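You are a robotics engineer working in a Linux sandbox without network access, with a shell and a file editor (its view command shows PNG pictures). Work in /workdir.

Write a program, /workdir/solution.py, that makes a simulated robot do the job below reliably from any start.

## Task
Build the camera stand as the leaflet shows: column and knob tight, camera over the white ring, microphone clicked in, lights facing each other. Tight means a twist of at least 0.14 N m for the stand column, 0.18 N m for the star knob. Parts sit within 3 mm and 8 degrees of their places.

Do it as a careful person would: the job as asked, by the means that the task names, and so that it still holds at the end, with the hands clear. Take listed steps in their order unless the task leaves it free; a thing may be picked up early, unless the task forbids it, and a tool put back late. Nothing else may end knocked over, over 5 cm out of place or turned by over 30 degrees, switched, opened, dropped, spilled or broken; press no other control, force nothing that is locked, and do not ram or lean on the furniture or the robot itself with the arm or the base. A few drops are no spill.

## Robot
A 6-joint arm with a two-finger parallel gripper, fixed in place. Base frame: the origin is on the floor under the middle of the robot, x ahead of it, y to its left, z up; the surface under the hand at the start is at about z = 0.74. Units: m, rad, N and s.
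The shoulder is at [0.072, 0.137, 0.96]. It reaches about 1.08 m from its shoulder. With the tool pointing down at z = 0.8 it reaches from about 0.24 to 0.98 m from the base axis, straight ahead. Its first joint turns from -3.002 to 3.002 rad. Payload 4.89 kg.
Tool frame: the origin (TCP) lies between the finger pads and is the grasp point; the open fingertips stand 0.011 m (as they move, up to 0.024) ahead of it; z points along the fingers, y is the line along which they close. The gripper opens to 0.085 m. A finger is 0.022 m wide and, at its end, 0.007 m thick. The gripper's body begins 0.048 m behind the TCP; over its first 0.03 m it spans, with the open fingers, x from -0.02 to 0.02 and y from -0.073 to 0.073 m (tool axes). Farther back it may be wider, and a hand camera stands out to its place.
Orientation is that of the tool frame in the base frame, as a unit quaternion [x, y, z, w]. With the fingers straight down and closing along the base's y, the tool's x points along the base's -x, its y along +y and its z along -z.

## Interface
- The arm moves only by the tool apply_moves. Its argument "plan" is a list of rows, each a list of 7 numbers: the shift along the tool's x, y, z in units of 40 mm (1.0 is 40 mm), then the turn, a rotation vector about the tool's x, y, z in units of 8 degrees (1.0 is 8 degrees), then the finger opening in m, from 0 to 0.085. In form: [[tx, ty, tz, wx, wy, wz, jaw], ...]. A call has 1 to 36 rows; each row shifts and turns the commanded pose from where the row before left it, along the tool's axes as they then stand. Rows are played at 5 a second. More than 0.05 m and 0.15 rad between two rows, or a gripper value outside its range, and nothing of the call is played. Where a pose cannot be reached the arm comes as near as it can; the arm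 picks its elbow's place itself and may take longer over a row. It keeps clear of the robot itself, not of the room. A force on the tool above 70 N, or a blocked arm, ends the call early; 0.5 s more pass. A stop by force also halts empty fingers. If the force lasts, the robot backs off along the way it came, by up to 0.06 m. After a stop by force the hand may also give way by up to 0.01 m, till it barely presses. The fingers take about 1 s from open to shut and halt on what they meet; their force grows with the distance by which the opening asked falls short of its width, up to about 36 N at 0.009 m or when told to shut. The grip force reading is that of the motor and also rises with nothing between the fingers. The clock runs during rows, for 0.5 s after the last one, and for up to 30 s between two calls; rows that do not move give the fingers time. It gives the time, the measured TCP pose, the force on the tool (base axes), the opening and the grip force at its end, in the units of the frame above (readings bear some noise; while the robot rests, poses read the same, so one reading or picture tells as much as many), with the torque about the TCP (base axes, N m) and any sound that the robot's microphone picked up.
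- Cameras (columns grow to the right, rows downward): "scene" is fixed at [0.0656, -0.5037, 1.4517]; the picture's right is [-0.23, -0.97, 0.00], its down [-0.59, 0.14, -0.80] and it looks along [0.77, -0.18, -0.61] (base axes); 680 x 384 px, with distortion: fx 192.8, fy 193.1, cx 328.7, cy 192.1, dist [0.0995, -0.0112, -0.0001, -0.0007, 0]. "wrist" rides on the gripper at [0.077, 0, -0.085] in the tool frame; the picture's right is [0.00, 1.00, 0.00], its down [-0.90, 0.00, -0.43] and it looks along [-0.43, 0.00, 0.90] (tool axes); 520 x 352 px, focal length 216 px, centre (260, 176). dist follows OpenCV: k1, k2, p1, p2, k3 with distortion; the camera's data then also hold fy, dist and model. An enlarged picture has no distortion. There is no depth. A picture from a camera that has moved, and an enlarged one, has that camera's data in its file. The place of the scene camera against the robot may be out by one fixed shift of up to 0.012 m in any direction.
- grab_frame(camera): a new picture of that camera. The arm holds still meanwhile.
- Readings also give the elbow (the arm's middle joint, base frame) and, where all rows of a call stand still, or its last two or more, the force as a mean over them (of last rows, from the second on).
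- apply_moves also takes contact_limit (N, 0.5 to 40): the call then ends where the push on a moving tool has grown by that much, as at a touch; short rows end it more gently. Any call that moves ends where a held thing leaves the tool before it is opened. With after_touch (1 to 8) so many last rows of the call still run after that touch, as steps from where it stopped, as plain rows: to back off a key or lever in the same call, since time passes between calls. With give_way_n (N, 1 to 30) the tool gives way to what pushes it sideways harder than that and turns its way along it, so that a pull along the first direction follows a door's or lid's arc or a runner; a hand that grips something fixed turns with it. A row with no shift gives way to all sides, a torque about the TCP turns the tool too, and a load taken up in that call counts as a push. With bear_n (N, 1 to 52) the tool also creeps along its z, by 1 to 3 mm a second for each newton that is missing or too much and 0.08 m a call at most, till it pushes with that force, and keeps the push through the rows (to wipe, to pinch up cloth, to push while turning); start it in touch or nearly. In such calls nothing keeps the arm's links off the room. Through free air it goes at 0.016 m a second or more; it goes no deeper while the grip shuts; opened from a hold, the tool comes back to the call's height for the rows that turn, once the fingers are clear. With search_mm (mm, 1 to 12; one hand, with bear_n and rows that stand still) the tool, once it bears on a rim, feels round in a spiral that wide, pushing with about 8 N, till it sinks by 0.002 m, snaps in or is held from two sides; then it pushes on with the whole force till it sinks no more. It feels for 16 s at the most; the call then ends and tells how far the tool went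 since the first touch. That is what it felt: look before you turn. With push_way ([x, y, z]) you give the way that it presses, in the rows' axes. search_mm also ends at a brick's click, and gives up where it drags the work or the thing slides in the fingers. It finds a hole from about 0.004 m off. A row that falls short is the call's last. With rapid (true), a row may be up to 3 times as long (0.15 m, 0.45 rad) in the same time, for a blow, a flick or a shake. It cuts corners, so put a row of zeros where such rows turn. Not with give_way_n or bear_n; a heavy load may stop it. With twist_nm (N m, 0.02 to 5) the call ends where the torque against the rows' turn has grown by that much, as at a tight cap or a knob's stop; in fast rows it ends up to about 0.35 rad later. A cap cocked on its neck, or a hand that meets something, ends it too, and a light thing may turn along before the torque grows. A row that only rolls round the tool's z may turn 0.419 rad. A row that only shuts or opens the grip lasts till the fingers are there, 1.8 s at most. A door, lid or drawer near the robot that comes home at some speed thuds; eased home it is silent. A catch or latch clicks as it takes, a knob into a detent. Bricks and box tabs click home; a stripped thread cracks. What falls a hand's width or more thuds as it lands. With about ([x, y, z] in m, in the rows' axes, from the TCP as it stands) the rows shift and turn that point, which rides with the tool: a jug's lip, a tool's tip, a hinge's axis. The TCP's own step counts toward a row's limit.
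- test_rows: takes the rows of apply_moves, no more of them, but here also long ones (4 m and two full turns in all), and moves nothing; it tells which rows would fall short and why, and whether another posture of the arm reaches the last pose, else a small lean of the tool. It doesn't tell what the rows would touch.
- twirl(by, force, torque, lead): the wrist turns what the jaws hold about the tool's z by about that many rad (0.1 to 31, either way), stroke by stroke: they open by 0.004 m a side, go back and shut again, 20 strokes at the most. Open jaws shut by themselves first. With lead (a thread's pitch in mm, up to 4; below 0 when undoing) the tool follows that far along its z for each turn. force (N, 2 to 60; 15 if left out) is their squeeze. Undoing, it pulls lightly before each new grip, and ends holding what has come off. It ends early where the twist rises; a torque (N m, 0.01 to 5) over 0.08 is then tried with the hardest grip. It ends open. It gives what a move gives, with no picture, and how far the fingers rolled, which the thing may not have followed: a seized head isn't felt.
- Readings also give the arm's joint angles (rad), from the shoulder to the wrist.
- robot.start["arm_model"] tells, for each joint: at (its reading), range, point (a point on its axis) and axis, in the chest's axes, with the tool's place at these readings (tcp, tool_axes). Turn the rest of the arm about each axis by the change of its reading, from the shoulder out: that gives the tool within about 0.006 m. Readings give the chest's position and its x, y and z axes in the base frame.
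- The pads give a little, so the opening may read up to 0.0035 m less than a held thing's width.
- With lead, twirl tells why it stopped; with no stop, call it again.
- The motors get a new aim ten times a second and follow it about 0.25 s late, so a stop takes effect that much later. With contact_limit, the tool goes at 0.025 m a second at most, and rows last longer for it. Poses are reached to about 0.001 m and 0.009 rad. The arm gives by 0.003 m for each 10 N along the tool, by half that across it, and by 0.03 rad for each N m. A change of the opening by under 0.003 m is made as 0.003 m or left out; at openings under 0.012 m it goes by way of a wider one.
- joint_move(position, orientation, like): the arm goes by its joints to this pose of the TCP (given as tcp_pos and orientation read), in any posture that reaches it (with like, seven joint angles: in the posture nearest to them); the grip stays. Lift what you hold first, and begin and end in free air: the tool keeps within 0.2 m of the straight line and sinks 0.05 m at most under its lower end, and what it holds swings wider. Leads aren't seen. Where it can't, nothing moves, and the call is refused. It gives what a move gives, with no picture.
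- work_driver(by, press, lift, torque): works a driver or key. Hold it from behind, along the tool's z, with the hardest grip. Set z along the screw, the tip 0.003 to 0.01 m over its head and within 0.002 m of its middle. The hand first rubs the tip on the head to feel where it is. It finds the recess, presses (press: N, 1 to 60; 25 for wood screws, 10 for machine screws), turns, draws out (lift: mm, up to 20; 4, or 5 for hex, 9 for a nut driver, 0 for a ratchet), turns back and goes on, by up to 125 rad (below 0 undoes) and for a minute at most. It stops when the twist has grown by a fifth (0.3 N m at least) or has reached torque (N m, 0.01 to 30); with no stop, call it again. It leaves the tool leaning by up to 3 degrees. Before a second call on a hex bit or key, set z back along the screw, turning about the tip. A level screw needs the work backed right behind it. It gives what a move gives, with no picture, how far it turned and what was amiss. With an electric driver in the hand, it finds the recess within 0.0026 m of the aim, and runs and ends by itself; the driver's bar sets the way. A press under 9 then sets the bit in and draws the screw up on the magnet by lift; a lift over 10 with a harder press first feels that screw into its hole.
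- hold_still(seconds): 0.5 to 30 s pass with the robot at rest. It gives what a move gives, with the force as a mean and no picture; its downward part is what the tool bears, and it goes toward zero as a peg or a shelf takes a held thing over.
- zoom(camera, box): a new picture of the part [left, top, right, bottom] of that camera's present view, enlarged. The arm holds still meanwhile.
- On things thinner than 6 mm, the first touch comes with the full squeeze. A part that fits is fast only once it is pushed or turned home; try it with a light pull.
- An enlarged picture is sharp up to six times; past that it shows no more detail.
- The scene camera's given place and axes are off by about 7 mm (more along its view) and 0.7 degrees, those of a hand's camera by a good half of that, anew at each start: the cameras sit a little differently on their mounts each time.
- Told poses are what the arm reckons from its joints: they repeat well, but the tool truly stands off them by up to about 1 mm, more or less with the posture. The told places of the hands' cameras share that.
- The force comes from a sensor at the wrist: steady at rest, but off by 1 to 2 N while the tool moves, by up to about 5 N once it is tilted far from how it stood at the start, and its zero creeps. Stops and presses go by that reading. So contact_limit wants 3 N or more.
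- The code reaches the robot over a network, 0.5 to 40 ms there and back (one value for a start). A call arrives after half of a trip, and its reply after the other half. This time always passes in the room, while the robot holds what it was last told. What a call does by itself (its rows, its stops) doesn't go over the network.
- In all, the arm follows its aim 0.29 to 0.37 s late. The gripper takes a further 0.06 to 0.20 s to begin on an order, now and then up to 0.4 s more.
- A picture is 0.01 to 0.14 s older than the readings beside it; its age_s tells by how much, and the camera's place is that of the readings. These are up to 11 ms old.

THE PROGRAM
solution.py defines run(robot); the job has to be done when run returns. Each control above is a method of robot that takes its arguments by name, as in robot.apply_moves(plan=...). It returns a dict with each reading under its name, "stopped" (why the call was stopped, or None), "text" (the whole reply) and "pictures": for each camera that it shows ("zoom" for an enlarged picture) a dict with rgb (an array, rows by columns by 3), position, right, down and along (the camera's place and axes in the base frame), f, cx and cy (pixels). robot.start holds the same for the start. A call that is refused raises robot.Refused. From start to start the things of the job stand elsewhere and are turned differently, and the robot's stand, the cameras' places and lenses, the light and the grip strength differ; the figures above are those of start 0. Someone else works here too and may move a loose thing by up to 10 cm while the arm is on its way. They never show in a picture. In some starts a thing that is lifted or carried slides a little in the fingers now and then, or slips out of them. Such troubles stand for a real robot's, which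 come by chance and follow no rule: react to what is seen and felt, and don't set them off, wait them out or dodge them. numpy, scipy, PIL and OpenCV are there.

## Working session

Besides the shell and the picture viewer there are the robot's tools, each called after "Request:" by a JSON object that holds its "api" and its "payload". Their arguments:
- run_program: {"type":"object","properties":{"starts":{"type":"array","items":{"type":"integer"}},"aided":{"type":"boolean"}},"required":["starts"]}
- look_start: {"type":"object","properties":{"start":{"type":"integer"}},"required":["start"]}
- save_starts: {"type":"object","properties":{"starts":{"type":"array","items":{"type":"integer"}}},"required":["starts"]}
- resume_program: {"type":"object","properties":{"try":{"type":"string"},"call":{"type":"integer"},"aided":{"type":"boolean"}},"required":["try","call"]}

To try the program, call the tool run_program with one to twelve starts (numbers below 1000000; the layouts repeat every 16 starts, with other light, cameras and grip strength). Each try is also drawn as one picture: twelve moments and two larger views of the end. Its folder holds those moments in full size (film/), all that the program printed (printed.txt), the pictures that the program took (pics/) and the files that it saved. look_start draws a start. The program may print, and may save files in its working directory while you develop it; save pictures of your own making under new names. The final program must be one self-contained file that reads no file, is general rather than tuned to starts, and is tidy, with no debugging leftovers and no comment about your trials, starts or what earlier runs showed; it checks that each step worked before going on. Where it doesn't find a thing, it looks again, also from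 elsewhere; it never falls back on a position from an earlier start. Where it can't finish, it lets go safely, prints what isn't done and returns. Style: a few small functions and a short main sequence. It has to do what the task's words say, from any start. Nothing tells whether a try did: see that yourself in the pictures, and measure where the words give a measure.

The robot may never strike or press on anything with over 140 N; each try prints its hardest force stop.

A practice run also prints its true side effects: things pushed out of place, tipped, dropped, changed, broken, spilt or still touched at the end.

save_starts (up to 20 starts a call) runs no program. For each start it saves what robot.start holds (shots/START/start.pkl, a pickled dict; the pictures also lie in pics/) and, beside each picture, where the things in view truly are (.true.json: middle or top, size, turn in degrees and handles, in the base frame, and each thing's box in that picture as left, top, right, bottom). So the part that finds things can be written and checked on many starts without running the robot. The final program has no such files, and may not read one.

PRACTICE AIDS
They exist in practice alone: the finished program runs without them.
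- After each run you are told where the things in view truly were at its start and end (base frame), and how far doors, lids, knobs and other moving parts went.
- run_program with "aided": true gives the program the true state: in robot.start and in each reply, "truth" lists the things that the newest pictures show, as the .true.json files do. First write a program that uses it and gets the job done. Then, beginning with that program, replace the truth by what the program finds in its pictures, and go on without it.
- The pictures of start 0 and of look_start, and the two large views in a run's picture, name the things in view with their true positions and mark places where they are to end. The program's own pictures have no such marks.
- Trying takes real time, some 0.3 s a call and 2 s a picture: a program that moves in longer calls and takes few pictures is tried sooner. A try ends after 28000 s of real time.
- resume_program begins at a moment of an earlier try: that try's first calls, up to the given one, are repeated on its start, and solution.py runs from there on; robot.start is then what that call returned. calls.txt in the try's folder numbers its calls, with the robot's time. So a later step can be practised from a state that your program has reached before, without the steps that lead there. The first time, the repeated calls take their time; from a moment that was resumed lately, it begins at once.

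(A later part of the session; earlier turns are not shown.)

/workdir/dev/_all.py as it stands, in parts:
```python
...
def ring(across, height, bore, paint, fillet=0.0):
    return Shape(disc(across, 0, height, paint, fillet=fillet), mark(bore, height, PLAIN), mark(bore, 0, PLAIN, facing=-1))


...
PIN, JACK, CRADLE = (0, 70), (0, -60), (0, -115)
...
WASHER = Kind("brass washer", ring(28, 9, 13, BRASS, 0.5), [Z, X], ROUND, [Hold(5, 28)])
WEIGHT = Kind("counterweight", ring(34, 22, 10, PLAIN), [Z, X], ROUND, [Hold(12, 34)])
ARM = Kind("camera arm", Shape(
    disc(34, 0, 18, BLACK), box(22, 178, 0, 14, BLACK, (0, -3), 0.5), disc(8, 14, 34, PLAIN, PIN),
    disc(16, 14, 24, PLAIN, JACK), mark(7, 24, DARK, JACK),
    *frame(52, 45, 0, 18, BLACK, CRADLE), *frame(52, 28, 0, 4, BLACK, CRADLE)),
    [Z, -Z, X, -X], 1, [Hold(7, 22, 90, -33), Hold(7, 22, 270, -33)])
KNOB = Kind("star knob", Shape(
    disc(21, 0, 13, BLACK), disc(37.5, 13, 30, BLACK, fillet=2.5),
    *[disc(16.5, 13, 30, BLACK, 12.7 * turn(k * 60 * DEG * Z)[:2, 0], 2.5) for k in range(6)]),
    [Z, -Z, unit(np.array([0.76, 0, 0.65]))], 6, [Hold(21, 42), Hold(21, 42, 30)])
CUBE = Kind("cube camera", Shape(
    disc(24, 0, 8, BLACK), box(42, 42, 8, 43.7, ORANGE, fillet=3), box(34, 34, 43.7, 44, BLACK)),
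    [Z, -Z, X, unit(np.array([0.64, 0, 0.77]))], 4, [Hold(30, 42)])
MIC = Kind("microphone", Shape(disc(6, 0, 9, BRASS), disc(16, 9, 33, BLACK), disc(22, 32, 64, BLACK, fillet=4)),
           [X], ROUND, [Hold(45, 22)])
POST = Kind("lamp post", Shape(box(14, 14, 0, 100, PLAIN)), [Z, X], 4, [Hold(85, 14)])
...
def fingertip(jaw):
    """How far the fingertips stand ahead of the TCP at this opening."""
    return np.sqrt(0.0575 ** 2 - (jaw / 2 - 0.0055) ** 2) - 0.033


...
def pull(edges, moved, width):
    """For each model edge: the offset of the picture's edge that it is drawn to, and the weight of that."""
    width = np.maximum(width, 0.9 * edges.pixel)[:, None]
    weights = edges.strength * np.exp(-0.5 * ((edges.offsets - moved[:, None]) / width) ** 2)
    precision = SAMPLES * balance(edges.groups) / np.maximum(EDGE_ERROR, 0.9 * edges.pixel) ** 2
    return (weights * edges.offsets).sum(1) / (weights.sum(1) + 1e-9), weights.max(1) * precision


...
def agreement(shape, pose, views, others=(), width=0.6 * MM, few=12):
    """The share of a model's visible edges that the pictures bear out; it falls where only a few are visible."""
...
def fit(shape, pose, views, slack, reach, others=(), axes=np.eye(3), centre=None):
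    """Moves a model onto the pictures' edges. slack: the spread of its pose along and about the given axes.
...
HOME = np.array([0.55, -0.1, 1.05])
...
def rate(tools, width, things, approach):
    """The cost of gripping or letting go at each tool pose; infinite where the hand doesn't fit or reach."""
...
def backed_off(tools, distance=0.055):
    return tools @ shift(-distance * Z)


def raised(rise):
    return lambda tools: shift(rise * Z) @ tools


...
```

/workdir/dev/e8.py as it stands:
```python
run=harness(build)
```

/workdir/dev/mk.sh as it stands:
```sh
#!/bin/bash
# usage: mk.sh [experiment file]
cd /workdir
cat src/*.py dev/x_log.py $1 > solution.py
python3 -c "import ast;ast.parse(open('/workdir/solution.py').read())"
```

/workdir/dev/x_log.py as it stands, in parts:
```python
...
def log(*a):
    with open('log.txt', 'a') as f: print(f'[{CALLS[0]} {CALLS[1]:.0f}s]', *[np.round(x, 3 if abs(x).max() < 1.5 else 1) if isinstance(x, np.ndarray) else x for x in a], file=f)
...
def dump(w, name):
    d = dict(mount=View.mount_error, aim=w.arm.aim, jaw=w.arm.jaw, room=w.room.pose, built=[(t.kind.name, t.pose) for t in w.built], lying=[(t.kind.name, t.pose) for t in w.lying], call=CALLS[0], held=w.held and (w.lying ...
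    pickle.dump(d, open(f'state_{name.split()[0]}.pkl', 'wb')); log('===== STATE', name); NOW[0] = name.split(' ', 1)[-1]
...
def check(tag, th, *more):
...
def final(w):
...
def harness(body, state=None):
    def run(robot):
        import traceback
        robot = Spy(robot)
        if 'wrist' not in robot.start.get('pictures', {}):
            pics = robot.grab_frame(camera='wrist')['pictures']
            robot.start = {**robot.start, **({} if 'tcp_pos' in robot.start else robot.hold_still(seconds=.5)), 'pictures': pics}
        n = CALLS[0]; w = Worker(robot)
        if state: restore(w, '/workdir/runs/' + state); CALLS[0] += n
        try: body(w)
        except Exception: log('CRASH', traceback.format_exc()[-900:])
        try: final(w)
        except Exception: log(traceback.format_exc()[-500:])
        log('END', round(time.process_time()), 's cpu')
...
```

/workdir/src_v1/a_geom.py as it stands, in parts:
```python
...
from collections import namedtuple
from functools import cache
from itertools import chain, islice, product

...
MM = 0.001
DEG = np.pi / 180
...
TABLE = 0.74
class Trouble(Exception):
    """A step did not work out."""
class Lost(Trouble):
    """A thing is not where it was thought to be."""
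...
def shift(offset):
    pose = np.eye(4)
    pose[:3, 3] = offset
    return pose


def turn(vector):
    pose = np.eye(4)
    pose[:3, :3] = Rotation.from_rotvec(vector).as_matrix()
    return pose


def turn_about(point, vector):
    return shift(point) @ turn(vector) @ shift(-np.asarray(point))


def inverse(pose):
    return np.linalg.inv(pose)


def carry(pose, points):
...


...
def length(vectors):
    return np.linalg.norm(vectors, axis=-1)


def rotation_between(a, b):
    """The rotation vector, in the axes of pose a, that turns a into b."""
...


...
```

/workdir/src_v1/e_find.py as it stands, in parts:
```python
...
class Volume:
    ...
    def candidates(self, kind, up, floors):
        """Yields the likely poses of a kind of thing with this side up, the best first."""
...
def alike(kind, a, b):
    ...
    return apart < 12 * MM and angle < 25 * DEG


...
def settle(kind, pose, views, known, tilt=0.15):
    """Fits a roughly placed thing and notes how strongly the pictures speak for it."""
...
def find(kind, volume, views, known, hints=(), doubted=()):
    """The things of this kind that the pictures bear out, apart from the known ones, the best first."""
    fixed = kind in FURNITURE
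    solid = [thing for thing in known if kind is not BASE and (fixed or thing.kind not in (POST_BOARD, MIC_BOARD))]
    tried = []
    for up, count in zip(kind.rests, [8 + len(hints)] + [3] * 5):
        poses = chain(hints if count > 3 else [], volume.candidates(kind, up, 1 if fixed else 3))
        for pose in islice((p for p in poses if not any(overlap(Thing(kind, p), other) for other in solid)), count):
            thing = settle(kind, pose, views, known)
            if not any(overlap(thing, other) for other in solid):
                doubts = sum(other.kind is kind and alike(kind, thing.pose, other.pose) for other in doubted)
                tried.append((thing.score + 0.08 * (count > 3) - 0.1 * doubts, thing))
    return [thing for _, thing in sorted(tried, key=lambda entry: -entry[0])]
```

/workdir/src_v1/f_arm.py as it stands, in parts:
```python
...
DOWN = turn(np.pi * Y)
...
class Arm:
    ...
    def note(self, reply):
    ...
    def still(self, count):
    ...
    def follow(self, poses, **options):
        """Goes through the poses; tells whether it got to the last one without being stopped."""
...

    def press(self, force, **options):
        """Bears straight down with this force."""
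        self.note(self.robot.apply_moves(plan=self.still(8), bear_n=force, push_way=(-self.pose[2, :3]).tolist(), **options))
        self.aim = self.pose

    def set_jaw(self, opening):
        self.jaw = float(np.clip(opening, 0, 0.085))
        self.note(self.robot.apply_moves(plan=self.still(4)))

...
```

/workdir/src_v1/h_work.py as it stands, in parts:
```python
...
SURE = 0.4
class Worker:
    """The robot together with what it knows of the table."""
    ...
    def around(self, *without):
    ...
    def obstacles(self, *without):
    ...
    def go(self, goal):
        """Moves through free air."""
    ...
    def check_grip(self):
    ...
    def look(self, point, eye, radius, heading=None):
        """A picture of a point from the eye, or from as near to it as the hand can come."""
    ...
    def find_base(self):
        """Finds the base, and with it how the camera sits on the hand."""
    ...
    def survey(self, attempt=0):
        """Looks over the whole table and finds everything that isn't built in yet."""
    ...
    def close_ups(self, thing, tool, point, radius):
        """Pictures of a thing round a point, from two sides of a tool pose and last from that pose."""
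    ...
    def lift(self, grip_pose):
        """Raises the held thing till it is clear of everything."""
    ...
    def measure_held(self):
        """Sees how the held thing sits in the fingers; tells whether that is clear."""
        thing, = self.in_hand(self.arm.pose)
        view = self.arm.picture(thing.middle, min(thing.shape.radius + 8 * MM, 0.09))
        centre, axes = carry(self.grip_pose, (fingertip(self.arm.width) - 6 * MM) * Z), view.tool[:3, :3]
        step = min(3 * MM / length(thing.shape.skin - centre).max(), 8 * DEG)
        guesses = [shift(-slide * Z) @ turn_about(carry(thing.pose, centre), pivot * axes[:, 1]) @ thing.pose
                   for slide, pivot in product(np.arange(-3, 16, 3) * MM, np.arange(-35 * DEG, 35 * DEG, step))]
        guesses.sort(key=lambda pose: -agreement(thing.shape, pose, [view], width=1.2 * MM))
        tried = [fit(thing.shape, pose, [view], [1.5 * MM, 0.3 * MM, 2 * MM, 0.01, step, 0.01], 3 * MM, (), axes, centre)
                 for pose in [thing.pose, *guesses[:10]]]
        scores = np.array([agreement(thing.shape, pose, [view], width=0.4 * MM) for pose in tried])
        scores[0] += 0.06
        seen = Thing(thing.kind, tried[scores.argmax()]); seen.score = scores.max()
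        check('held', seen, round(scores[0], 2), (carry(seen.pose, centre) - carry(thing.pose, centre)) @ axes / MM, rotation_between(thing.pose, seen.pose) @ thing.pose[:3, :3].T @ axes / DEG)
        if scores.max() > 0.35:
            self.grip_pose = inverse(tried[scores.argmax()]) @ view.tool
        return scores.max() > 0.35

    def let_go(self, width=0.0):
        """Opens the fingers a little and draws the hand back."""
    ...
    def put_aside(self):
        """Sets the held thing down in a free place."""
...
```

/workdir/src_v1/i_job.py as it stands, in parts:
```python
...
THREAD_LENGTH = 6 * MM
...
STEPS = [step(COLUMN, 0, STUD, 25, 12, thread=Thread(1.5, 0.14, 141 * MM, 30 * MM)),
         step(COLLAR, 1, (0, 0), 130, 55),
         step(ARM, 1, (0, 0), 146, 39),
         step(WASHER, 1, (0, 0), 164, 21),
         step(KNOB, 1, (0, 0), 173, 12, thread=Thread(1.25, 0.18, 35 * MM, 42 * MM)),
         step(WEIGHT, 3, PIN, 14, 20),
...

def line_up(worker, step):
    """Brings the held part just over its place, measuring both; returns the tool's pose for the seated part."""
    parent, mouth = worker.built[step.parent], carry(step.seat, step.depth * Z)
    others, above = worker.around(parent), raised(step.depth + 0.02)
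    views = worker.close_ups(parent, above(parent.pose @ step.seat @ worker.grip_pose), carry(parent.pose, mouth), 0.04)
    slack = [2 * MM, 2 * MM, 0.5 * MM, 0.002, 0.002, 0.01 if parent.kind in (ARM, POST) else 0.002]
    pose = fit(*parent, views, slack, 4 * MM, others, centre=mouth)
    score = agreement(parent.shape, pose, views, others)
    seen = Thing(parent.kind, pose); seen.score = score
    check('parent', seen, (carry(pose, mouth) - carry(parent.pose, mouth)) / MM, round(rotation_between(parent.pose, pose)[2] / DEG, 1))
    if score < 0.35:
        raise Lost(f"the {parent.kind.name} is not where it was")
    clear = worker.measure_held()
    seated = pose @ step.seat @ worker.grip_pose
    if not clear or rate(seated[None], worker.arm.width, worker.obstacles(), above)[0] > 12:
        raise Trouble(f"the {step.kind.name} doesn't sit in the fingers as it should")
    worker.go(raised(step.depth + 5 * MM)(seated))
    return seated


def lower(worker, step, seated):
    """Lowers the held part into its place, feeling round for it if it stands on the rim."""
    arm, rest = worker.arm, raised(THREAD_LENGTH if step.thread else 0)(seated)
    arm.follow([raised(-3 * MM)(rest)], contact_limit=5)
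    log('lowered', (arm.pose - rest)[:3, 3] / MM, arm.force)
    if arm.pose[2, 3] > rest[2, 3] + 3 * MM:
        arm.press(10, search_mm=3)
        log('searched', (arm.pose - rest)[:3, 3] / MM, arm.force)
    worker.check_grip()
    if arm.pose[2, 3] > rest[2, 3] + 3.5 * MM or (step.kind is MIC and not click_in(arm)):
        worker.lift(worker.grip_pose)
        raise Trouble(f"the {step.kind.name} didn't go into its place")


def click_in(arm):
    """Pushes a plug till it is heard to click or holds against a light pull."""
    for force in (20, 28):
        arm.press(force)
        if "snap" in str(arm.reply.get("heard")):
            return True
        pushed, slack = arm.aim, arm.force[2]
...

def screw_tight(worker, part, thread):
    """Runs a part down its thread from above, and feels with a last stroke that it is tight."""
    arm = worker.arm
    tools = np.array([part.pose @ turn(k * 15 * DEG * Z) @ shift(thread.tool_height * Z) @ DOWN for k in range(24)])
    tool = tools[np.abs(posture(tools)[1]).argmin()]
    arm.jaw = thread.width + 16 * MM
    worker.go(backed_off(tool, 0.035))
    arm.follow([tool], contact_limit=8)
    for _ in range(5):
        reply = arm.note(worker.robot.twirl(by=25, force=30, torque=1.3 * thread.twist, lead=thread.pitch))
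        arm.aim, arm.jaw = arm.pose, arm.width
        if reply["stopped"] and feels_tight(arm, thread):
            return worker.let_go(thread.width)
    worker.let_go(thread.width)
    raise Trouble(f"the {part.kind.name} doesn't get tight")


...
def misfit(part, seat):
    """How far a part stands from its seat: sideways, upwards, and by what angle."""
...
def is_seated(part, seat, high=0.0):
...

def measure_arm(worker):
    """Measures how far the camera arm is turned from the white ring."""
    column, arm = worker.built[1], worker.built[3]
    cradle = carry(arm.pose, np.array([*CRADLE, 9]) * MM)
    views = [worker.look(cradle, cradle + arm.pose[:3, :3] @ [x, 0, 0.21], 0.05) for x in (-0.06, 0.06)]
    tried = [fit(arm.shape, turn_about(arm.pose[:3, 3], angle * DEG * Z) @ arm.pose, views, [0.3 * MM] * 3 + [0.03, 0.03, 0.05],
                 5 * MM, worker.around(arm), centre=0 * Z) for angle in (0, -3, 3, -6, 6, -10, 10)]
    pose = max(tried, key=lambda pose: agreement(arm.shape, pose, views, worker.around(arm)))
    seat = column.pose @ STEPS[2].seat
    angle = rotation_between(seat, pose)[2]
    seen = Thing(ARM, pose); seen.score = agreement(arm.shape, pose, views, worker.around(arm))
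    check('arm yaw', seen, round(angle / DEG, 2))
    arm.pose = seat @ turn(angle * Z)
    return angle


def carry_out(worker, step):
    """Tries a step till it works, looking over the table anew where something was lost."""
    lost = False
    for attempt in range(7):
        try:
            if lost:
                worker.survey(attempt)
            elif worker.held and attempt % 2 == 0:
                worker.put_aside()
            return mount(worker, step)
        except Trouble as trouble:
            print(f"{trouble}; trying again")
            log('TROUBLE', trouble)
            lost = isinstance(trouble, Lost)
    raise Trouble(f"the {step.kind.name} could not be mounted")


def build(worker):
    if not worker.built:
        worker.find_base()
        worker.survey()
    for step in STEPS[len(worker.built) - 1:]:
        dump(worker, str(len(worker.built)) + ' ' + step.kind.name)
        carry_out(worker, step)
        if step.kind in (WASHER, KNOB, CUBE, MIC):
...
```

```bash
cd /workdir; python3 - <<'E'
def edit(p, *pairs):
    s=open(p).read()
    for a,b in pairs:
        assert s.count(a)==1,(p,a,s.count(a))
        s=s.replace(a,b)
    open(p,'w').write(s)

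edit('src/e_find.py',
('''        poses = chain(hints if count > 3 else [], volume.candidates(kind, up, 1 if fixed else 3))
        for pose in islice((p for p in poses if not any(overlap(Thing(kind, p), other) for other in solid)), count):
            thing = settle(kind, pose, views, known)
            if not any(overlap(thing, other) for other in solid):
                doubts = sum(other.kind is kind and alike(kind, thing.pose, other.pose) for other in doubted)
                tried.append((thing.score + 0.08 * (count > 3) - 0.1 * doubts, thing))
''','''        for pose in islice((p for p in poses if not any(overlap(Thing(kind, p), other) for other in solid)), count):
            thing = settle(kind, pose, views, known)
            if not any(overlap(thing, other) for other in solid):
                doubts = sum(other.kind is kind and alike(kind, thing.pose, other.pose) for other in doubted)
                tried.append((thing.score + bonus - 0.15 * doubts, thing))
'''),
('''    tried = []
    for up, count in zip(kind.rests, [8 + len(hints)] + [3] * 5):
''','''    usual, *unusual = (volume.candidates(kind, up, 1 if fixed else 3) for up in kind.rests)
    tried = []
    for poses, count, bonus in [(hints, len(hints), 0.2 if kind is POST else 0.1), (usual, 8, 0.08), *[(p, 3, 0) for p in unusual]]:
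'''))
edit('src/a_geom.py',('import chain, islice','import islice'))

edit('src/f_arm.py',
('''    def press(self, force, **options):
        """Bears straight down with this force."""
        self.note(self.robot.apply_moves(plan=self.still(8), bear_n=force, push_way=(-self.pose[2, :3]).tolist(), **options))
        self.aim = self.pose
''','''    def trim(self, goal, point):
        """The arm moves in steps of a millimetre: finds the step that puts a point of the tool frame nearest to its goal."""
        for _ in range(4):
            miss = (carry(self.pose, point) - carry(goal, point)) * [1, 1, 0]
            if length(miss) > 0.55 * MM:
                self.follow([shift(-0.6 * miss) @ self.aim])

    def sink(self, height, force):
        """Goes slowly straight down to this height, or till it is borne with this force."""
        drops = np.arange(self.pose[2, 3] - height, 0, -2.5 * MM)[::-1]
        return not len(drops) or self.follow([shift(-drop * Z) @ self.aim for drop in drops], contact_limit=force)

    def press(self, force, **options):
        """Bears straight down with this force, and eases off again."""
        self.note(self.robot.apply_moves(plan=self.still(20), bear_n=force, push_way=(-self.pose[2, :3]).tolist(), **options))
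        self.aim = shift(-0.3 * MM * max(self.force[2], 0) * Z) @ self.pose
        return self.reply
'''))

s=open('src/h_work.py').read()
edit('src/h_work.py',
('''        tried = [fit(thing.shape, pose, [view], [1.5 * MM, 0.3 * MM, 2 * MM, 0.01, step, 0.01], 3 * MM, (), axes, centre)
                 for pose in [thing.pose, *guesses[:10]]]
''','''        firm, loose = ([slide, 0.5 * MM, slide, 0.007, pivot, 0.007] for slide, pivot in ((0.5 * MM, 0.02), (2 * MM, step)))
        tried = [fit(thing.shape, pose, [view], slack, 3 * MM, (), axes, centre)
                 for pose, slack in [(thing.pose, firm), (thing.pose, loose), *[(guess, loose) for guess in guesses[:10]]]]
'''),
('''        scores[0] += 0.06
''','''        scores[:2] += [0.06, 0.03]
'''),
("check('held', seen, round(scores[0], 2),","check('held', seen, scores.argmax(), scores[:2].round(2),"))

s=open('src/i_job.py').read()
a=s.index('def line_up'); b=s.index('def screw_tight')
s=s[:a]+'''def line_up(worker, step):
    """Brings the held part just over its place, measuring both; returns the tool's pose for the seated part."""
    parent, mouth = worker.built[step.parent], carry(step.seat, step.depth * Z)
    others, above = worker.around(parent), raised(step.depth + 0.02)
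    views = worker.close_ups(parent, above(parent.pose @ step.seat @ worker.grip_pose), carry(parent.pose, mouth), 0.04)
    slack = [2 * MM, 2 * MM, 0.7 * MM, 0.002, 0.002, 0.01 if parent.kind in (ARM, POST) else 0.002]
    pose = fit(*parent, views, slack, 4 * MM, others, centre=mouth)
    score = agreement(parent.shape, pose, views, others)
    seen = Thing(parent.kind, pose); seen.score = score
    check('parent', seen, (carry(pose, mouth) - carry(parent.pose, mouth)) / MM, round(rotation_between(parent.pose, pose)[2] / DEG, 1))
    if score < 0.35:
        raise Lost(f"the {parent.kind.name} is not where it was")
    clear = worker.measure_held()
    seated = pose @ step.seat @ worker.grip_pose
    if not clear or rate(seated[None], worker.arm.width, worker.obstacles(), above)[0] > 12:
        raise Trouble(f"the {step.kind.name} doesn't sit in the fingers as it should")
    worker.go(raised(step.depth + 5 * MM)(seated))
    worker.arm.trim(seated, inverse(worker.grip_pose)[:3, 3])
    log('trimmed', ((worker.arm.pose - seated) @ inverse(worker.grip_pose))[:3, 3] / MM)
    return seated


def lower(worker, step, seated):
    """Lowers the held part into its place, and feels its way where it sticks. A search would turn the camera arm along."""
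    arm, rest = worker.arm, seated[2, 3] + THREAD_LENGTH * bool(step.thread)
    arm.sink(rest - 4 * MM, 8)
    log('lowered', (arm.pose - seated)[:3, 3] / MM, arm.force)
    for way in [dict(give_way_n=2), dict(give_way_n=1.5) if step.parent == 3 else dict(search_mm=3)]:
        if arm.pose[2, 3] > rest + 3 * MM:
            arm.press(9, **way)
            log('searched', (arm.pose - seated)[:3, 3] / MM, arm.force)
    worker.check_grip()
    if arm.pose[2, 3] > rest + 3.5 * MM or (step.kind is MIC and not click_in(arm)):
        worker.lift(worker.grip_pose)
        raise Trouble(f"the {step.kind.name} didn't go into its place")
    arm.follow([shift((arm.pose - arm.aim)[2, 3] * Z) @ arm.aim])


def click_in(arm):
    """Pushes a plug till it is heard to click or holds against a light pull."""
    for force in (20, 28):
        if "snap" in str(arm.press(force).get("heard")):
            return True
        pushed = arm.pose
        arm.follow([raised(2.5 * MM)(pushed)])
        log('pull', arm.force, (arm.pose - pushed)[:3, 3] / MM)
        holds = arm.force[2] < -5 and arm.pose[2, 3] < pushed[2, 3] + 1.5 * MM
        arm.follow([pushed])
        if holds:
            return True
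    return False


'''+s[b:]
a=s.index('def measure_arm')
s=s[:a]+'''def measure_arm(worker):
    """Measures how far the camera arm is turned from the white ring."""
    column, beam = worker.built[1], worker.built[3]
    cradle, seat, others = carry(beam.pose, np.array([*CRADLE, 9]) * MM), column.pose @ STEPS[2].seat, worker.around(beam)
    views = [worker.look(cradle, cradle + beam.pose[:3, :3] @ [x, 0, 0.23], 0.07) for x in (-0.06, 0.06)]
    guesses = sorted((beam.pose @ turn(angle * DEG * Z) for angle in np.arange(-30, 31, 1.5)),
                     key=lambda pose: -agreement(beam.shape, pose, views, others, 2 * MM))
    pose = max((fit(beam.shape, pose, views, [0.5 * MM] * 3 + [0.03, 0.03, 0.05], 5 * MM, others, centre=0 * Z) for pose in guesses[:3]),
               key=lambda pose: agreement(beam.shape, pose, views, others))
    seen = Thing(ARM, pose); seen.score = agreement(beam.shape, pose, views, others)
    check('arm yaw', seen, round(rotation_between(seat, pose)[2] / DEG, 2))
    if agreement(beam.shape, pose, views, others) < SURE:
        raise Lost("the camera arm is not where it was")
    angle = rotation_between(seat, pose)[2]
    beam.pose = seat @ turn(angle * Z)
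    for thing, step in zip(worker.built[1:], STEPS):
        if step.parent == 3:
            thing.pose = beam.pose @ step.seat
    return angle


def align_arm(worker):
    """Swings the camera arm over the white ring, with a finger against its cradle."""
    arm, beam, play = worker.arm, worker.built[3], 5 * MM
    for attempt in range(4):
        angle = measure_arm(worker)
        if abs(angle) < (0.8 + 0.6 * attempt) * DEG:
            return
        arm.jaw = 52 * MM + 2 * play
        tools = np.array([beam.pose @ shift(np.array([*CRADLE, 4]) * MM + fingertip(arm.jaw) * Z) @ turn(yaw * DEG * Z) @ DOWN
                          for yaw in (90, 270)])
        tool = tools[rate(tools, 52 * MM, worker.obstacles(), backed_off).argmin()]
        sweep = -angle - np.sign(angle) * play / length(np.array(CRADLE) * MM)
        worker.go(backed_off(tool))
        if arm.follow([tool], contact_limit=5):
            shares = np.linspace(0, 1, int(abs(sweep) / (0.6 * DEG)) + 2)
            arm.follow([turn_about(beam.pose[:3, 3], share * sweep * Z) @ tool for share in shares], contact_limit=6)
        arm.set_jaw(0.075)
        arm.follow([backed_off(arm.aim)], contact_limit=8)
        beam.pose = beam.pose @ turn(-angle * Z)
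    raise Trouble("the camera arm doesn't swing over the white ring")


def persist(worker, job, *arguments):
    """Tries a job till it works, looking over the table anew where something was lost."""
    lost = False
    for attempt in range(8):
        try:
            if lost:
                worker.survey(attempt)
            if worker.held and attempt % 3 == 0:
                worker.put_aside()
            if attempt and len(worker.built) > 3:
                measure_arm(worker)
            return job(worker, *arguments)
        except Trouble as trouble:
            print(f"Trouble: {trouble}.")
            log('TROUBLE', trouble)
            lost = isinstance(trouble, Lost)
    raise Trouble("the same step failed again and again")


def check_all(worker):
    """Looks over the finished stand from both sides."""
    middle = worker.built[0].pose[:3, 3] + 0.14 * Z
    views = [worker.look(middle, middle + [x, y, 0.28], 0.17) for x, y in ((-0.16, 0.14), (-0.2, 0), (-0.16, -0.14))]
    for part in worker.built[3:]:
        seen = settle(part.kind, part.pose, views, worker.around(part))
        check('final', seen, np.array(misfit(seen, part.pose)) / [MM, MM, DEG])
        if seen.score < 0.15 or not is_seated(seen, part.pose):
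            print(f"Not sure that the {part.kind.name} still sits in its place.")


def build(worker):
    if not worker.built:
        worker.find_base()
        worker.survey()
    for step in STEPS[len(worker.built) - 1:]:
        dump(worker, str(len(worker.built)) + ' ' + step.kind.name)
        persist(worker, mount, step)
        if step.kind in (WASHER, KNOB, WEIGHT, CUBE, MIC):
            persist(worker, align_arm)
    check_all(worker)


def withdraw(worker):
    """Sets down whatever is still held, and takes the hand clear."""
    with suppress(Trouble):
        if worker.held:
            worker.put_aside()
    if worker.held:
        worker.arm.sink(TABLE, 5)
        worker.let_go()
    with suppress(Trouble):
        worker.go(shift(HOME + 0.08 * Z) @ DOWN)


def run(robot):
    worker = Worker(robot)
    try:
        build(worker)
        print("The camera stand is built.")
    except (Trouble, robot.Refused) as trouble:
        left = [step.kind.name for step in STEPS[max(len(worker.built) - 1, 0):]]
        print(f"Not done: {trouble}. Still to be mounted: {', '.join(left) or 'nothing'}.")
    withdraw(worker)


'''
open('src/i_job.py','w').write(s)
edit('src/a_geom.py',('from functools','from contextlib import suppress\nfrom functools'))
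edit('dev/x_log.py',("        try: final(w)\n","        try: withdraw(w); final(w)\n"))
E
dev/mk.sh dev/e8.py
```

```text
(no output)
```

```bash
cd /workdir; cat > dev/ed.py <<'E'
def edit(p, *pairs):
    p='/workdir/'+p; s=open(p).read()
    for a,b in pairs:
        assert s.count(a)==1,(p,a,s.count(a))
        s=s.replace(a,b)
    open(p,'w').write(s)
def between(p,a,b,new):
    p='/workdir/'+p; s=open(p).read(); i=s.index(a); j=s.index(b,i) if b else len(s)
    open(p,'w').write(s[:i]+new+s[j:])
E
cd dev; python3 - <<'E'
from ed import *
between('src/f_arm.py','    def press(','    def set_jaw','''    def press(self, force, **options):
        """Bears straight down with this force and eases off again; returns what was heard."""
        reply = self.note(self.robot.apply_moves(plan=self.still(20), bear_n=force, push_way=(-self.pose[2, :3]).tolist(), **options))
        self.aim = self.pose @ shift(-0.15 * MM * force * self.pose[2, :3] * [1, 1, 2])
        self.ease_off()
        return str(reply.get("heard"))

    def ease_off(self):
        self.follow([shift((self.pose - self.aim)[2, 3] * Z) @ self.aim])

''')
edit('src/f_arm.py',("self.aim = self.pose @ shift(-0.15 * MM * force * self.pose[2, :3] * [1, 1, 2])\n","self.aim = shift(-0.2 * MM * force * Z) @ self.pose\n        log('pressed', self.force)\n"))
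between('src/i_job.py','def click_in','def screw_tight','''def click_in(arm):
    """Pushes a plug till it is heard to click or holds against a light pull."""
    for force in (20, 28):
        if "snap" in arm.press(force):
            return True
        pushed = arm.aim
        holds = not arm.follow([raised(k * MM)(pushed) for k in range(1, 6)], contact_limit=6)
        log('pull', holds, arm.force, (arm.pose - pushed)[:3, 3] / MM)
        arm.follow([pushed])
        if holds:
            return True
    return False


''')
edit('src/i_job.py',("    arm.follow([shift((arm.pose - arm.aim)[2, 3] * Z) @ arm.aim])\n","    arm.ease_off()\n"))
E
cd ..; dev/mk.sh dev/e8.py; cat > dev/sum.sh <<'E'
#!/bin/bash
# usage: sum.sh runprefix [pattern]
for d in /workdir/runs/$1*; do echo "## $(basename $d)"; grep -E "${2:-BAD|MOVED|TROUBLE|CRASH|Error|FINAL|END|heard|stop \[}" $d/log.txt | grep -v 'found leaflet' | cut -c1-${3:-230}; done
E
chmod +x dev/sum.sh
```

```text
(no output)
```

Request:
{"api": "run_program", "payload": {"starts": [18,16,20,22], "aided": true}}

```text
start 18: the program ran to its end; ended at 1204 s after 519 calls; force stops 0; side effects: none; picture: runs/023_start18/film.png
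truly, at the start (base frame, m): camera stand base middle [0.622, -0.193, 0.76], turned -87.0 degrees; stop collar middle [0.589, 0.04, 0.756], turned 8.0 degrees; camera arm middle [0.665, -0.56, 0.765], turned -90.0 degrees; brass washer middle [0.688, 0.245, 0.751], turned 91.0 degrees; counterweight middle [0.632, -0.631, 0.756], turned 94.0 degrees; cube camera middle [0.703, -0.474, 0.77], turned 120.0 degrees; lamp post middle [0.778, 0.19, 0.798], turned -90.0 degrees; film light middle [0.676, 0.126, 0.776], turned 58.0 degrees; lamp post middle [0.778, 0.13, 0.798], turned -90.0 degrees; film light middle [0.71, 0.042, 0.776], turned 82.0 degrees; stand column middle [0.61, 0.098, 0.763], turned 117.0 degrees; star knob middle [0.563, -0.442, 0.763], turned 61.0 degrees; microphone middle [0.798, -0.506, 0.759], turned 33.0 degrees; cream parts board middle [0.663, -0.49, 0.75], turned -90.0 degrees
truly, at the end (base frame, m): camera stand base middle [0.623, -0.194, 0.76], turned -87.0 degrees; stop collar middle [0.693, -0.19, 0.903], turned 25.0 degrees; camera arm middle [0.666, -0.191, 0.928], turned -88.0 degrees; brass washer middle [0.693, -0.19, 0.933], turned -13.0 degrees; counterweight middle [0.763, -0.188, 0.936], turned 171.0 degrees; cube camera middle [0.579, -0.195, 0.929], turned -178.0 degrees; lamp post middle [0.572, -0.081, 0.809], turned -87.0 degrees; film light middle [0.583, -0.31, 0.871], turned -177.0 degrees; lamp post middle [0.583, -0.311, 0.809], turned 3.0 degrees; film light middle [0.573, -0.082, 0.871], turned 3.0 degrees; stand column middle [0.693, -0.19, 0.857], turned -117.0 degrees; star knob middle [0.693, -0.19, 0.953], turned 29.0 degrees; microphone middle [0.633, -0.193, 0.958], turned -42.0 degrees

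start 16: the program ran to its end; ended at 1339 s after 554 calls; force stops 0; side effects: none; picture: runs/023_start16/film.png
truly, at the start (base frame, m): camera stand base middle [0.679, -0.032, 0.76], turned -89.0 degrees; stop collar middle [0.745, 0.22, 0.756], turned -70.0 degrees; camera arm middle [0.781, -0.473, 0.764], turned 127.0 degrees; brass washer middle [0.663, 0.364, 0.752], turned 53.0 degrees; counterweight middle [0.587, -0.415, 0.759], turned 12.0 degrees; cube camera middle [0.804, -0.336, 0.77], turned -7.0 degrees; lamp post middle [0.828, 0.34, 0.798], turned -90.0 degrees; film light middle [0.653, 0.266, 0.776], turned -117.0 degrees; lamp post middle [0.828, 0.28, 0.798], turned -90.0 degrees; film light middle [0.898, 0.185, 0.768], turned -42.0 degrees; stand column middle [0.711, 0.357, 0.763], turned -1.0 degrees; star knob middle [0.641, -0.337, 0.763], turned -18.0 degrees; microphone middle [0.795, -0.248, 0.759], turned 95.0 degrees; white parts board middle [0.713, 0.26, 0.754], turned -90.0 degrees
truly, at the end (base frame, m): camera stand base middle [0.679, -0.032, 0.76], turned -89.0 degrees; stop collar middle [0.749, -0.031, 0.903], turned -57.0 degrees; camera arm middle [0.722, -0.031, 0.928], turned -90.0 degrees; brass washer middle [0.749, -0.031, 0.933], turned 38.0 degrees; counterweight middle [0.819, -0.031, 0.936], turned 42.0 degrees; cube camera middle [0.634, -0.031, 0.929], turned 0.0 degrees; lamp post middle [0.632, 0.082, 0.809], turned -89.0 degrees; film light middle [0.635, -0.147, 0.871], turned -179.0 degrees; lamp post middle [0.636, -0.148, 0.809], turned -89.0 degrees; film light middle [0.632, 0.082, 0.871], turned 1.0 degrees; stand column middle [0.749, -0.031, 0.857], turned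 -157.0 degrees; star knob middle [0.749, -0.031, 0.953], turned 27.0 degrees; microphone middle [0.689, -0.032, 0.958], turned -116.0 degrees
Trouble: the camera arm is not where it was.

start 20: the program ran to its end; ended at 1083 s after 341 calls; force stops 0; side effects: none; picture: runs/023_start20/film.png
truly, at the start (base frame, m): camera stand base middle [0.658, -0.238, 0.76], turned 93.0 degrees; stop collar middle [0.763, 0.048, 0.756], turned 101.0 degrees; camera arm middle [0.78, -0.63, 0.765], turned 148.0 degrees; brass washer middle [0.631, 0.181, 0.752], turned 165.0 degrees; counterweight middle [0.621, -0.633, 0.759], turned 47.0 degrees; cube camera middle [0.748, -0.48, 0.77], turned -90.0 degrees; lamp post middle [0.828, 0.14, 0.798], turned -90.0 degrees; film light middle [0.846, 0.022, 0.776], turned -180.0 degrees; lamp post middle [0.828, 0.08, 0.798], turned -90.0 degrees; film light middle [0.92, 0.221, 0.754], turned 120.0 degrees; stand column middle [0.748, 0.186, 0.763], turned 11.0 degrees; star knob middle [0.603, -0.443, 0.763], turned -23.0 degrees; microphone middle [0.866, -0.477, 0.759], turned -90.0 degrees; door lever middle [0.489, 0.572, 1.021], turned to -0.0 degrees (shut 0.0, open 40.0); door middle [0.2, 0.572, 0.999], turned to 0.0 degrees (shut 0.0, open 100.0); blue napkin middle [0.748, 0.383, 0.759], its own corners [[0.85, 0.435, 0.741], [0.793, 0.342, 0.741], [0.788, 0.327, 0.749], [0.673, 0.483, 0.743]], 25% lying open
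truly, at the end (base frame, m): camera stand base middle [0.658, -0.237, 0.76], turned 93.0 degrees; stop collar middle [0.589, -0.24, 0.903], turned 101.0 degrees; camera arm middle [0.78, -0.63, 0.765], turned 148.0 degrees; brass washer middle [0.631, 0.181, 0.752], turned 165.0 degrees; counterweight middle [0.621, -0.633, 0.759], turned 47.0 degrees; cube camera middle [0.748, -0.48, 0.77], turned -90.0 degrees; lamp post middle [0.828, 0.14, 0.798], turned -90.0 degrees; film light middle [0.846, 0.022, 0.776], turned -180.0 degrees; lamp post middle [0.828, 0.08, 0.798], turned -90.0 degrees; film light middle [0.92, 0.221, 0.754], turned 120.0 degrees; stand column middle [0.588, -0.241, 0.857], turned -64.0 degrees; star knob middle [0.603, -0.443, 0.763], turned -23.0 degrees; microphone middle [0.866, -0.477, 0.759], turned -90.0 degrees
truly, parts that move: door lever turns from 0 (shut) to 40 (open) degrees: -0 at the start, -0 to -0 on the way, -0 at the end; door turns from 0 (shut) to 100 (open) degrees: 0 at the start, 0 to 0 on the way, 0 at the end
Trouble: the camera arm can't be gripped where it lies.
Trouble: the camera arm can't be gripped where it lies.
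Trouble: the camera arm can't be gripped where it lies.
Trouble: the camera arm can't be gripped where it lies.
Trouble: the camera arm can't be gripped where it lies.
Trouble: the camera arm can't be gripped where it lies.
Trouble: the camera arm can't be gripped where it lies.
Trouble: the camera arm can't be gripped where it lies.

start 22: the program ran to its end; ended at 1281 s after 556 calls; force stops 0; side effects: none; picture: runs/023_start22/film.png
truly, at the start (base frame, m): camera stand base middle [0.638, -0.145, 0.76], turned 168.0 degrees; stop collar middle [0.756, 0.138, 0.756], turned -91.0 degrees; camera arm middle [0.675, -0.576, 0.765], turned 85.0 degrees; brass washer middle [0.728, 0.296, 0.75], turned 52.0 degrees; counterweight middle [0.54, -0.388, 0.759], turned 110.0 degrees; cube camera middle [0.717, -0.443, 0.77], turned 19.0 degrees; lamp post middle [0.778, 0.24, 0.798], turned -90.0 degrees; film light middle [0.81, 0.308, 0.768], turned -89.0 degrees; lamp post middle [0.778, 0.18, 0.798], turned -90.0 degrees; film light middle [0.585, 0.097, 0.776], turned -60.0 degrees; stand column middle [0.64, 0.284, 0.763], turned -128.0 degrees; star knob middle [0.513, -0.492, 0.763], turned -173.0 degrees; microphone middle [0.774, -0.468, 0.759], turned -104.0 degrees; white parts board middle [0.663, 0.16, 0.754], turned -90.0 degrees
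truly, at the end (base frame, m): camera stand base middle [0.637, -0.146, 0.76], turned 168.0 degrees; stop collar middle [0.623, -0.214, 0.903], turned 11.0 degrees; camera arm middle [0.628, -0.188, 0.928], turned 168.0 degrees; brass washer middle [0.622, -0.214, 0.933], turned -35.0 degrees; counterweight middle [0.608, -0.283, 0.936], turned 174.0 degrees; cube camera middle [0.645, -0.102, 0.929], turned 78.0 degrees; lamp post middle [0.533, -0.078, 0.809], turned -102.0 degrees; film light middle [0.758, -0.126, 0.871], turned -101.0 degrees; lamp post middle [0.759, -0.126, 0.809], turned -12.0 degrees; film light middle [0.534, -0.078, 0.871], turned 79.0 degrees; stand column middle [0.623, -0.214, 0.857], turned -160.0 degrees; star knob middle [0.623, -0.214, 0.953], turned -133.0 degrees; microphone middle [0.635, -0.156, 0.958], turned 133.0 degrees
truly, parts that move: door lever turns from 0 (shut) to 40 (open) degrees: -0 at the start, -0 to -0 on the way, -0 at the end
Not sure that the star knob still sits in its place.
Not sure that the cube camera still sits in its place.
Not sure that the lamp post still sits in its place.
Not sure that the film light still sits in its place.
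```

```bash
cd /workdir; dev/sum.sh 023
```

```text
## 023_start16
[139 414s]    MOVED microphone [0.788, -0.248, 0.759] -176.0 91
[143 418s] inspect camera arm 0.01 err [-51.8  82.9   5.5] tilt 0v0 yaw 4.8 BAD [-0.9 -2.7 -1.1]
[143 418s] TROUBLE the camera arm is not where it was
[393 1073s]   < {'bear_n': 20} force: [-2.9, 5.9, 18.4] | mean force: [-2.91, 5.54, 18.06] | heard: snap
[554 1339s] FINAL column 1.5, collar 1.4, arm 1.2, washer 1.5, knob 1.4, counterweight 2.6, camera 0.6, microphone 1.4, post 1.7, post 1.6, light 1.5, light 0.9
[554 1339s] END 263 s cpu
## 023_start18
[148 428s]    MOVED microphone [0.802, -0.512, 0.759] -56.0 91
[321 873s] grip microphone 2.93 direct 3.19 lean 105 stop [[1.0, -0.0, 0.0], [0.571, -0.415, 0.758]]
[356 942s]   < {'bear_n': 20} force: [2.3, 2.5, 19.3] | mean force: [2.33, 2.59, 18.35] | heard: snap
[519 1204s] FINAL column 0.5, collar 0.1, arm 0.6 y-1, washer 0.5, knob 0.1, counterweight 1.8, camera 1.3 y-1, microphone 0.1, post 1.4, post 0.5, light 1.3, light 1.0
[519 1204s] END 198 s cpu
## 023_start20
[143 419s] TROUBLE the camera arm can't be gripped where it lies
[170 508s] TROUBLE the camera arm can't be gripped where it lies
[198 603s] TROUBLE the camera arm can't be gripped where it lies
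[226 697s] TROUBLE the camera arm can't be gripped where it lies
[253 789s] TROUBLE the camera arm can't be gripped where it lies
[281 883s] TROUBLE the camera arm can't be gripped where it lies
[309 977s] TROUBLE the camera arm can't be gripped where it lies
[336 1069s] TROUBLE the camera arm can't be gripped where it lies
[336 1069s] CRASH Traceback (most recent call last):
[341 1083s] FINAL column 1.3, collar 0.7, arm 454.9 dz-163.0 y55 FAIL, washer 460.3 dz-181.5 FAIL, knob 278.6 dz-190.0 FAIL, counterweight 439.8 dz-177.0 FAIL, camera 296.8 dz-159.0 y-3 FAIL, microphone 380.6 dz-199.0 t91 FAIL, po
[341 1083s] END 692 s cpu
## 023_start22
[43 101s] found star knob 0.59 err [-0.5 -0.6 -0.9] tilt 8v0 BAD [0.18]
[355 947s] grip microphone 2.95 direct inf lean 105 stop [[0.707, 0.707, 0.0], [0.58, 0.211, 0.758]]
[361 957s] grip microphone 2.82 direct inf lean 90 stop [[0.707, 0.707, 0.0], [0.58, 0.211, 0.758]]
[396 1029s]   < {'bear_n': 20} force: [-1.8, 1.4, 19.7] | mean force: [-1.71, 1.3, 18.46] | heard: snap
[552 1273s] final star knob 0.42 err [-1.  -2.6 -2.6] tilt 9v0 BAD [ 4.6 -2.4  8.7]
[552 1273s] final lamp post 0.37 err [ 1.8  2.8 -0.5] tilt 9v0 yaw 7.7 BAD [ 7.7  0.7 11.5]
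[556 1281s] FINAL column 1.2, collar 1.1, arm 1.1, washer 2.0, knob 1.1, counterweight 2.0, camera 1.3, microphone 0.5, post 1.6, post 1.5, light 1.7, light 1.7
[556 1281s] END 196 s cpu
```

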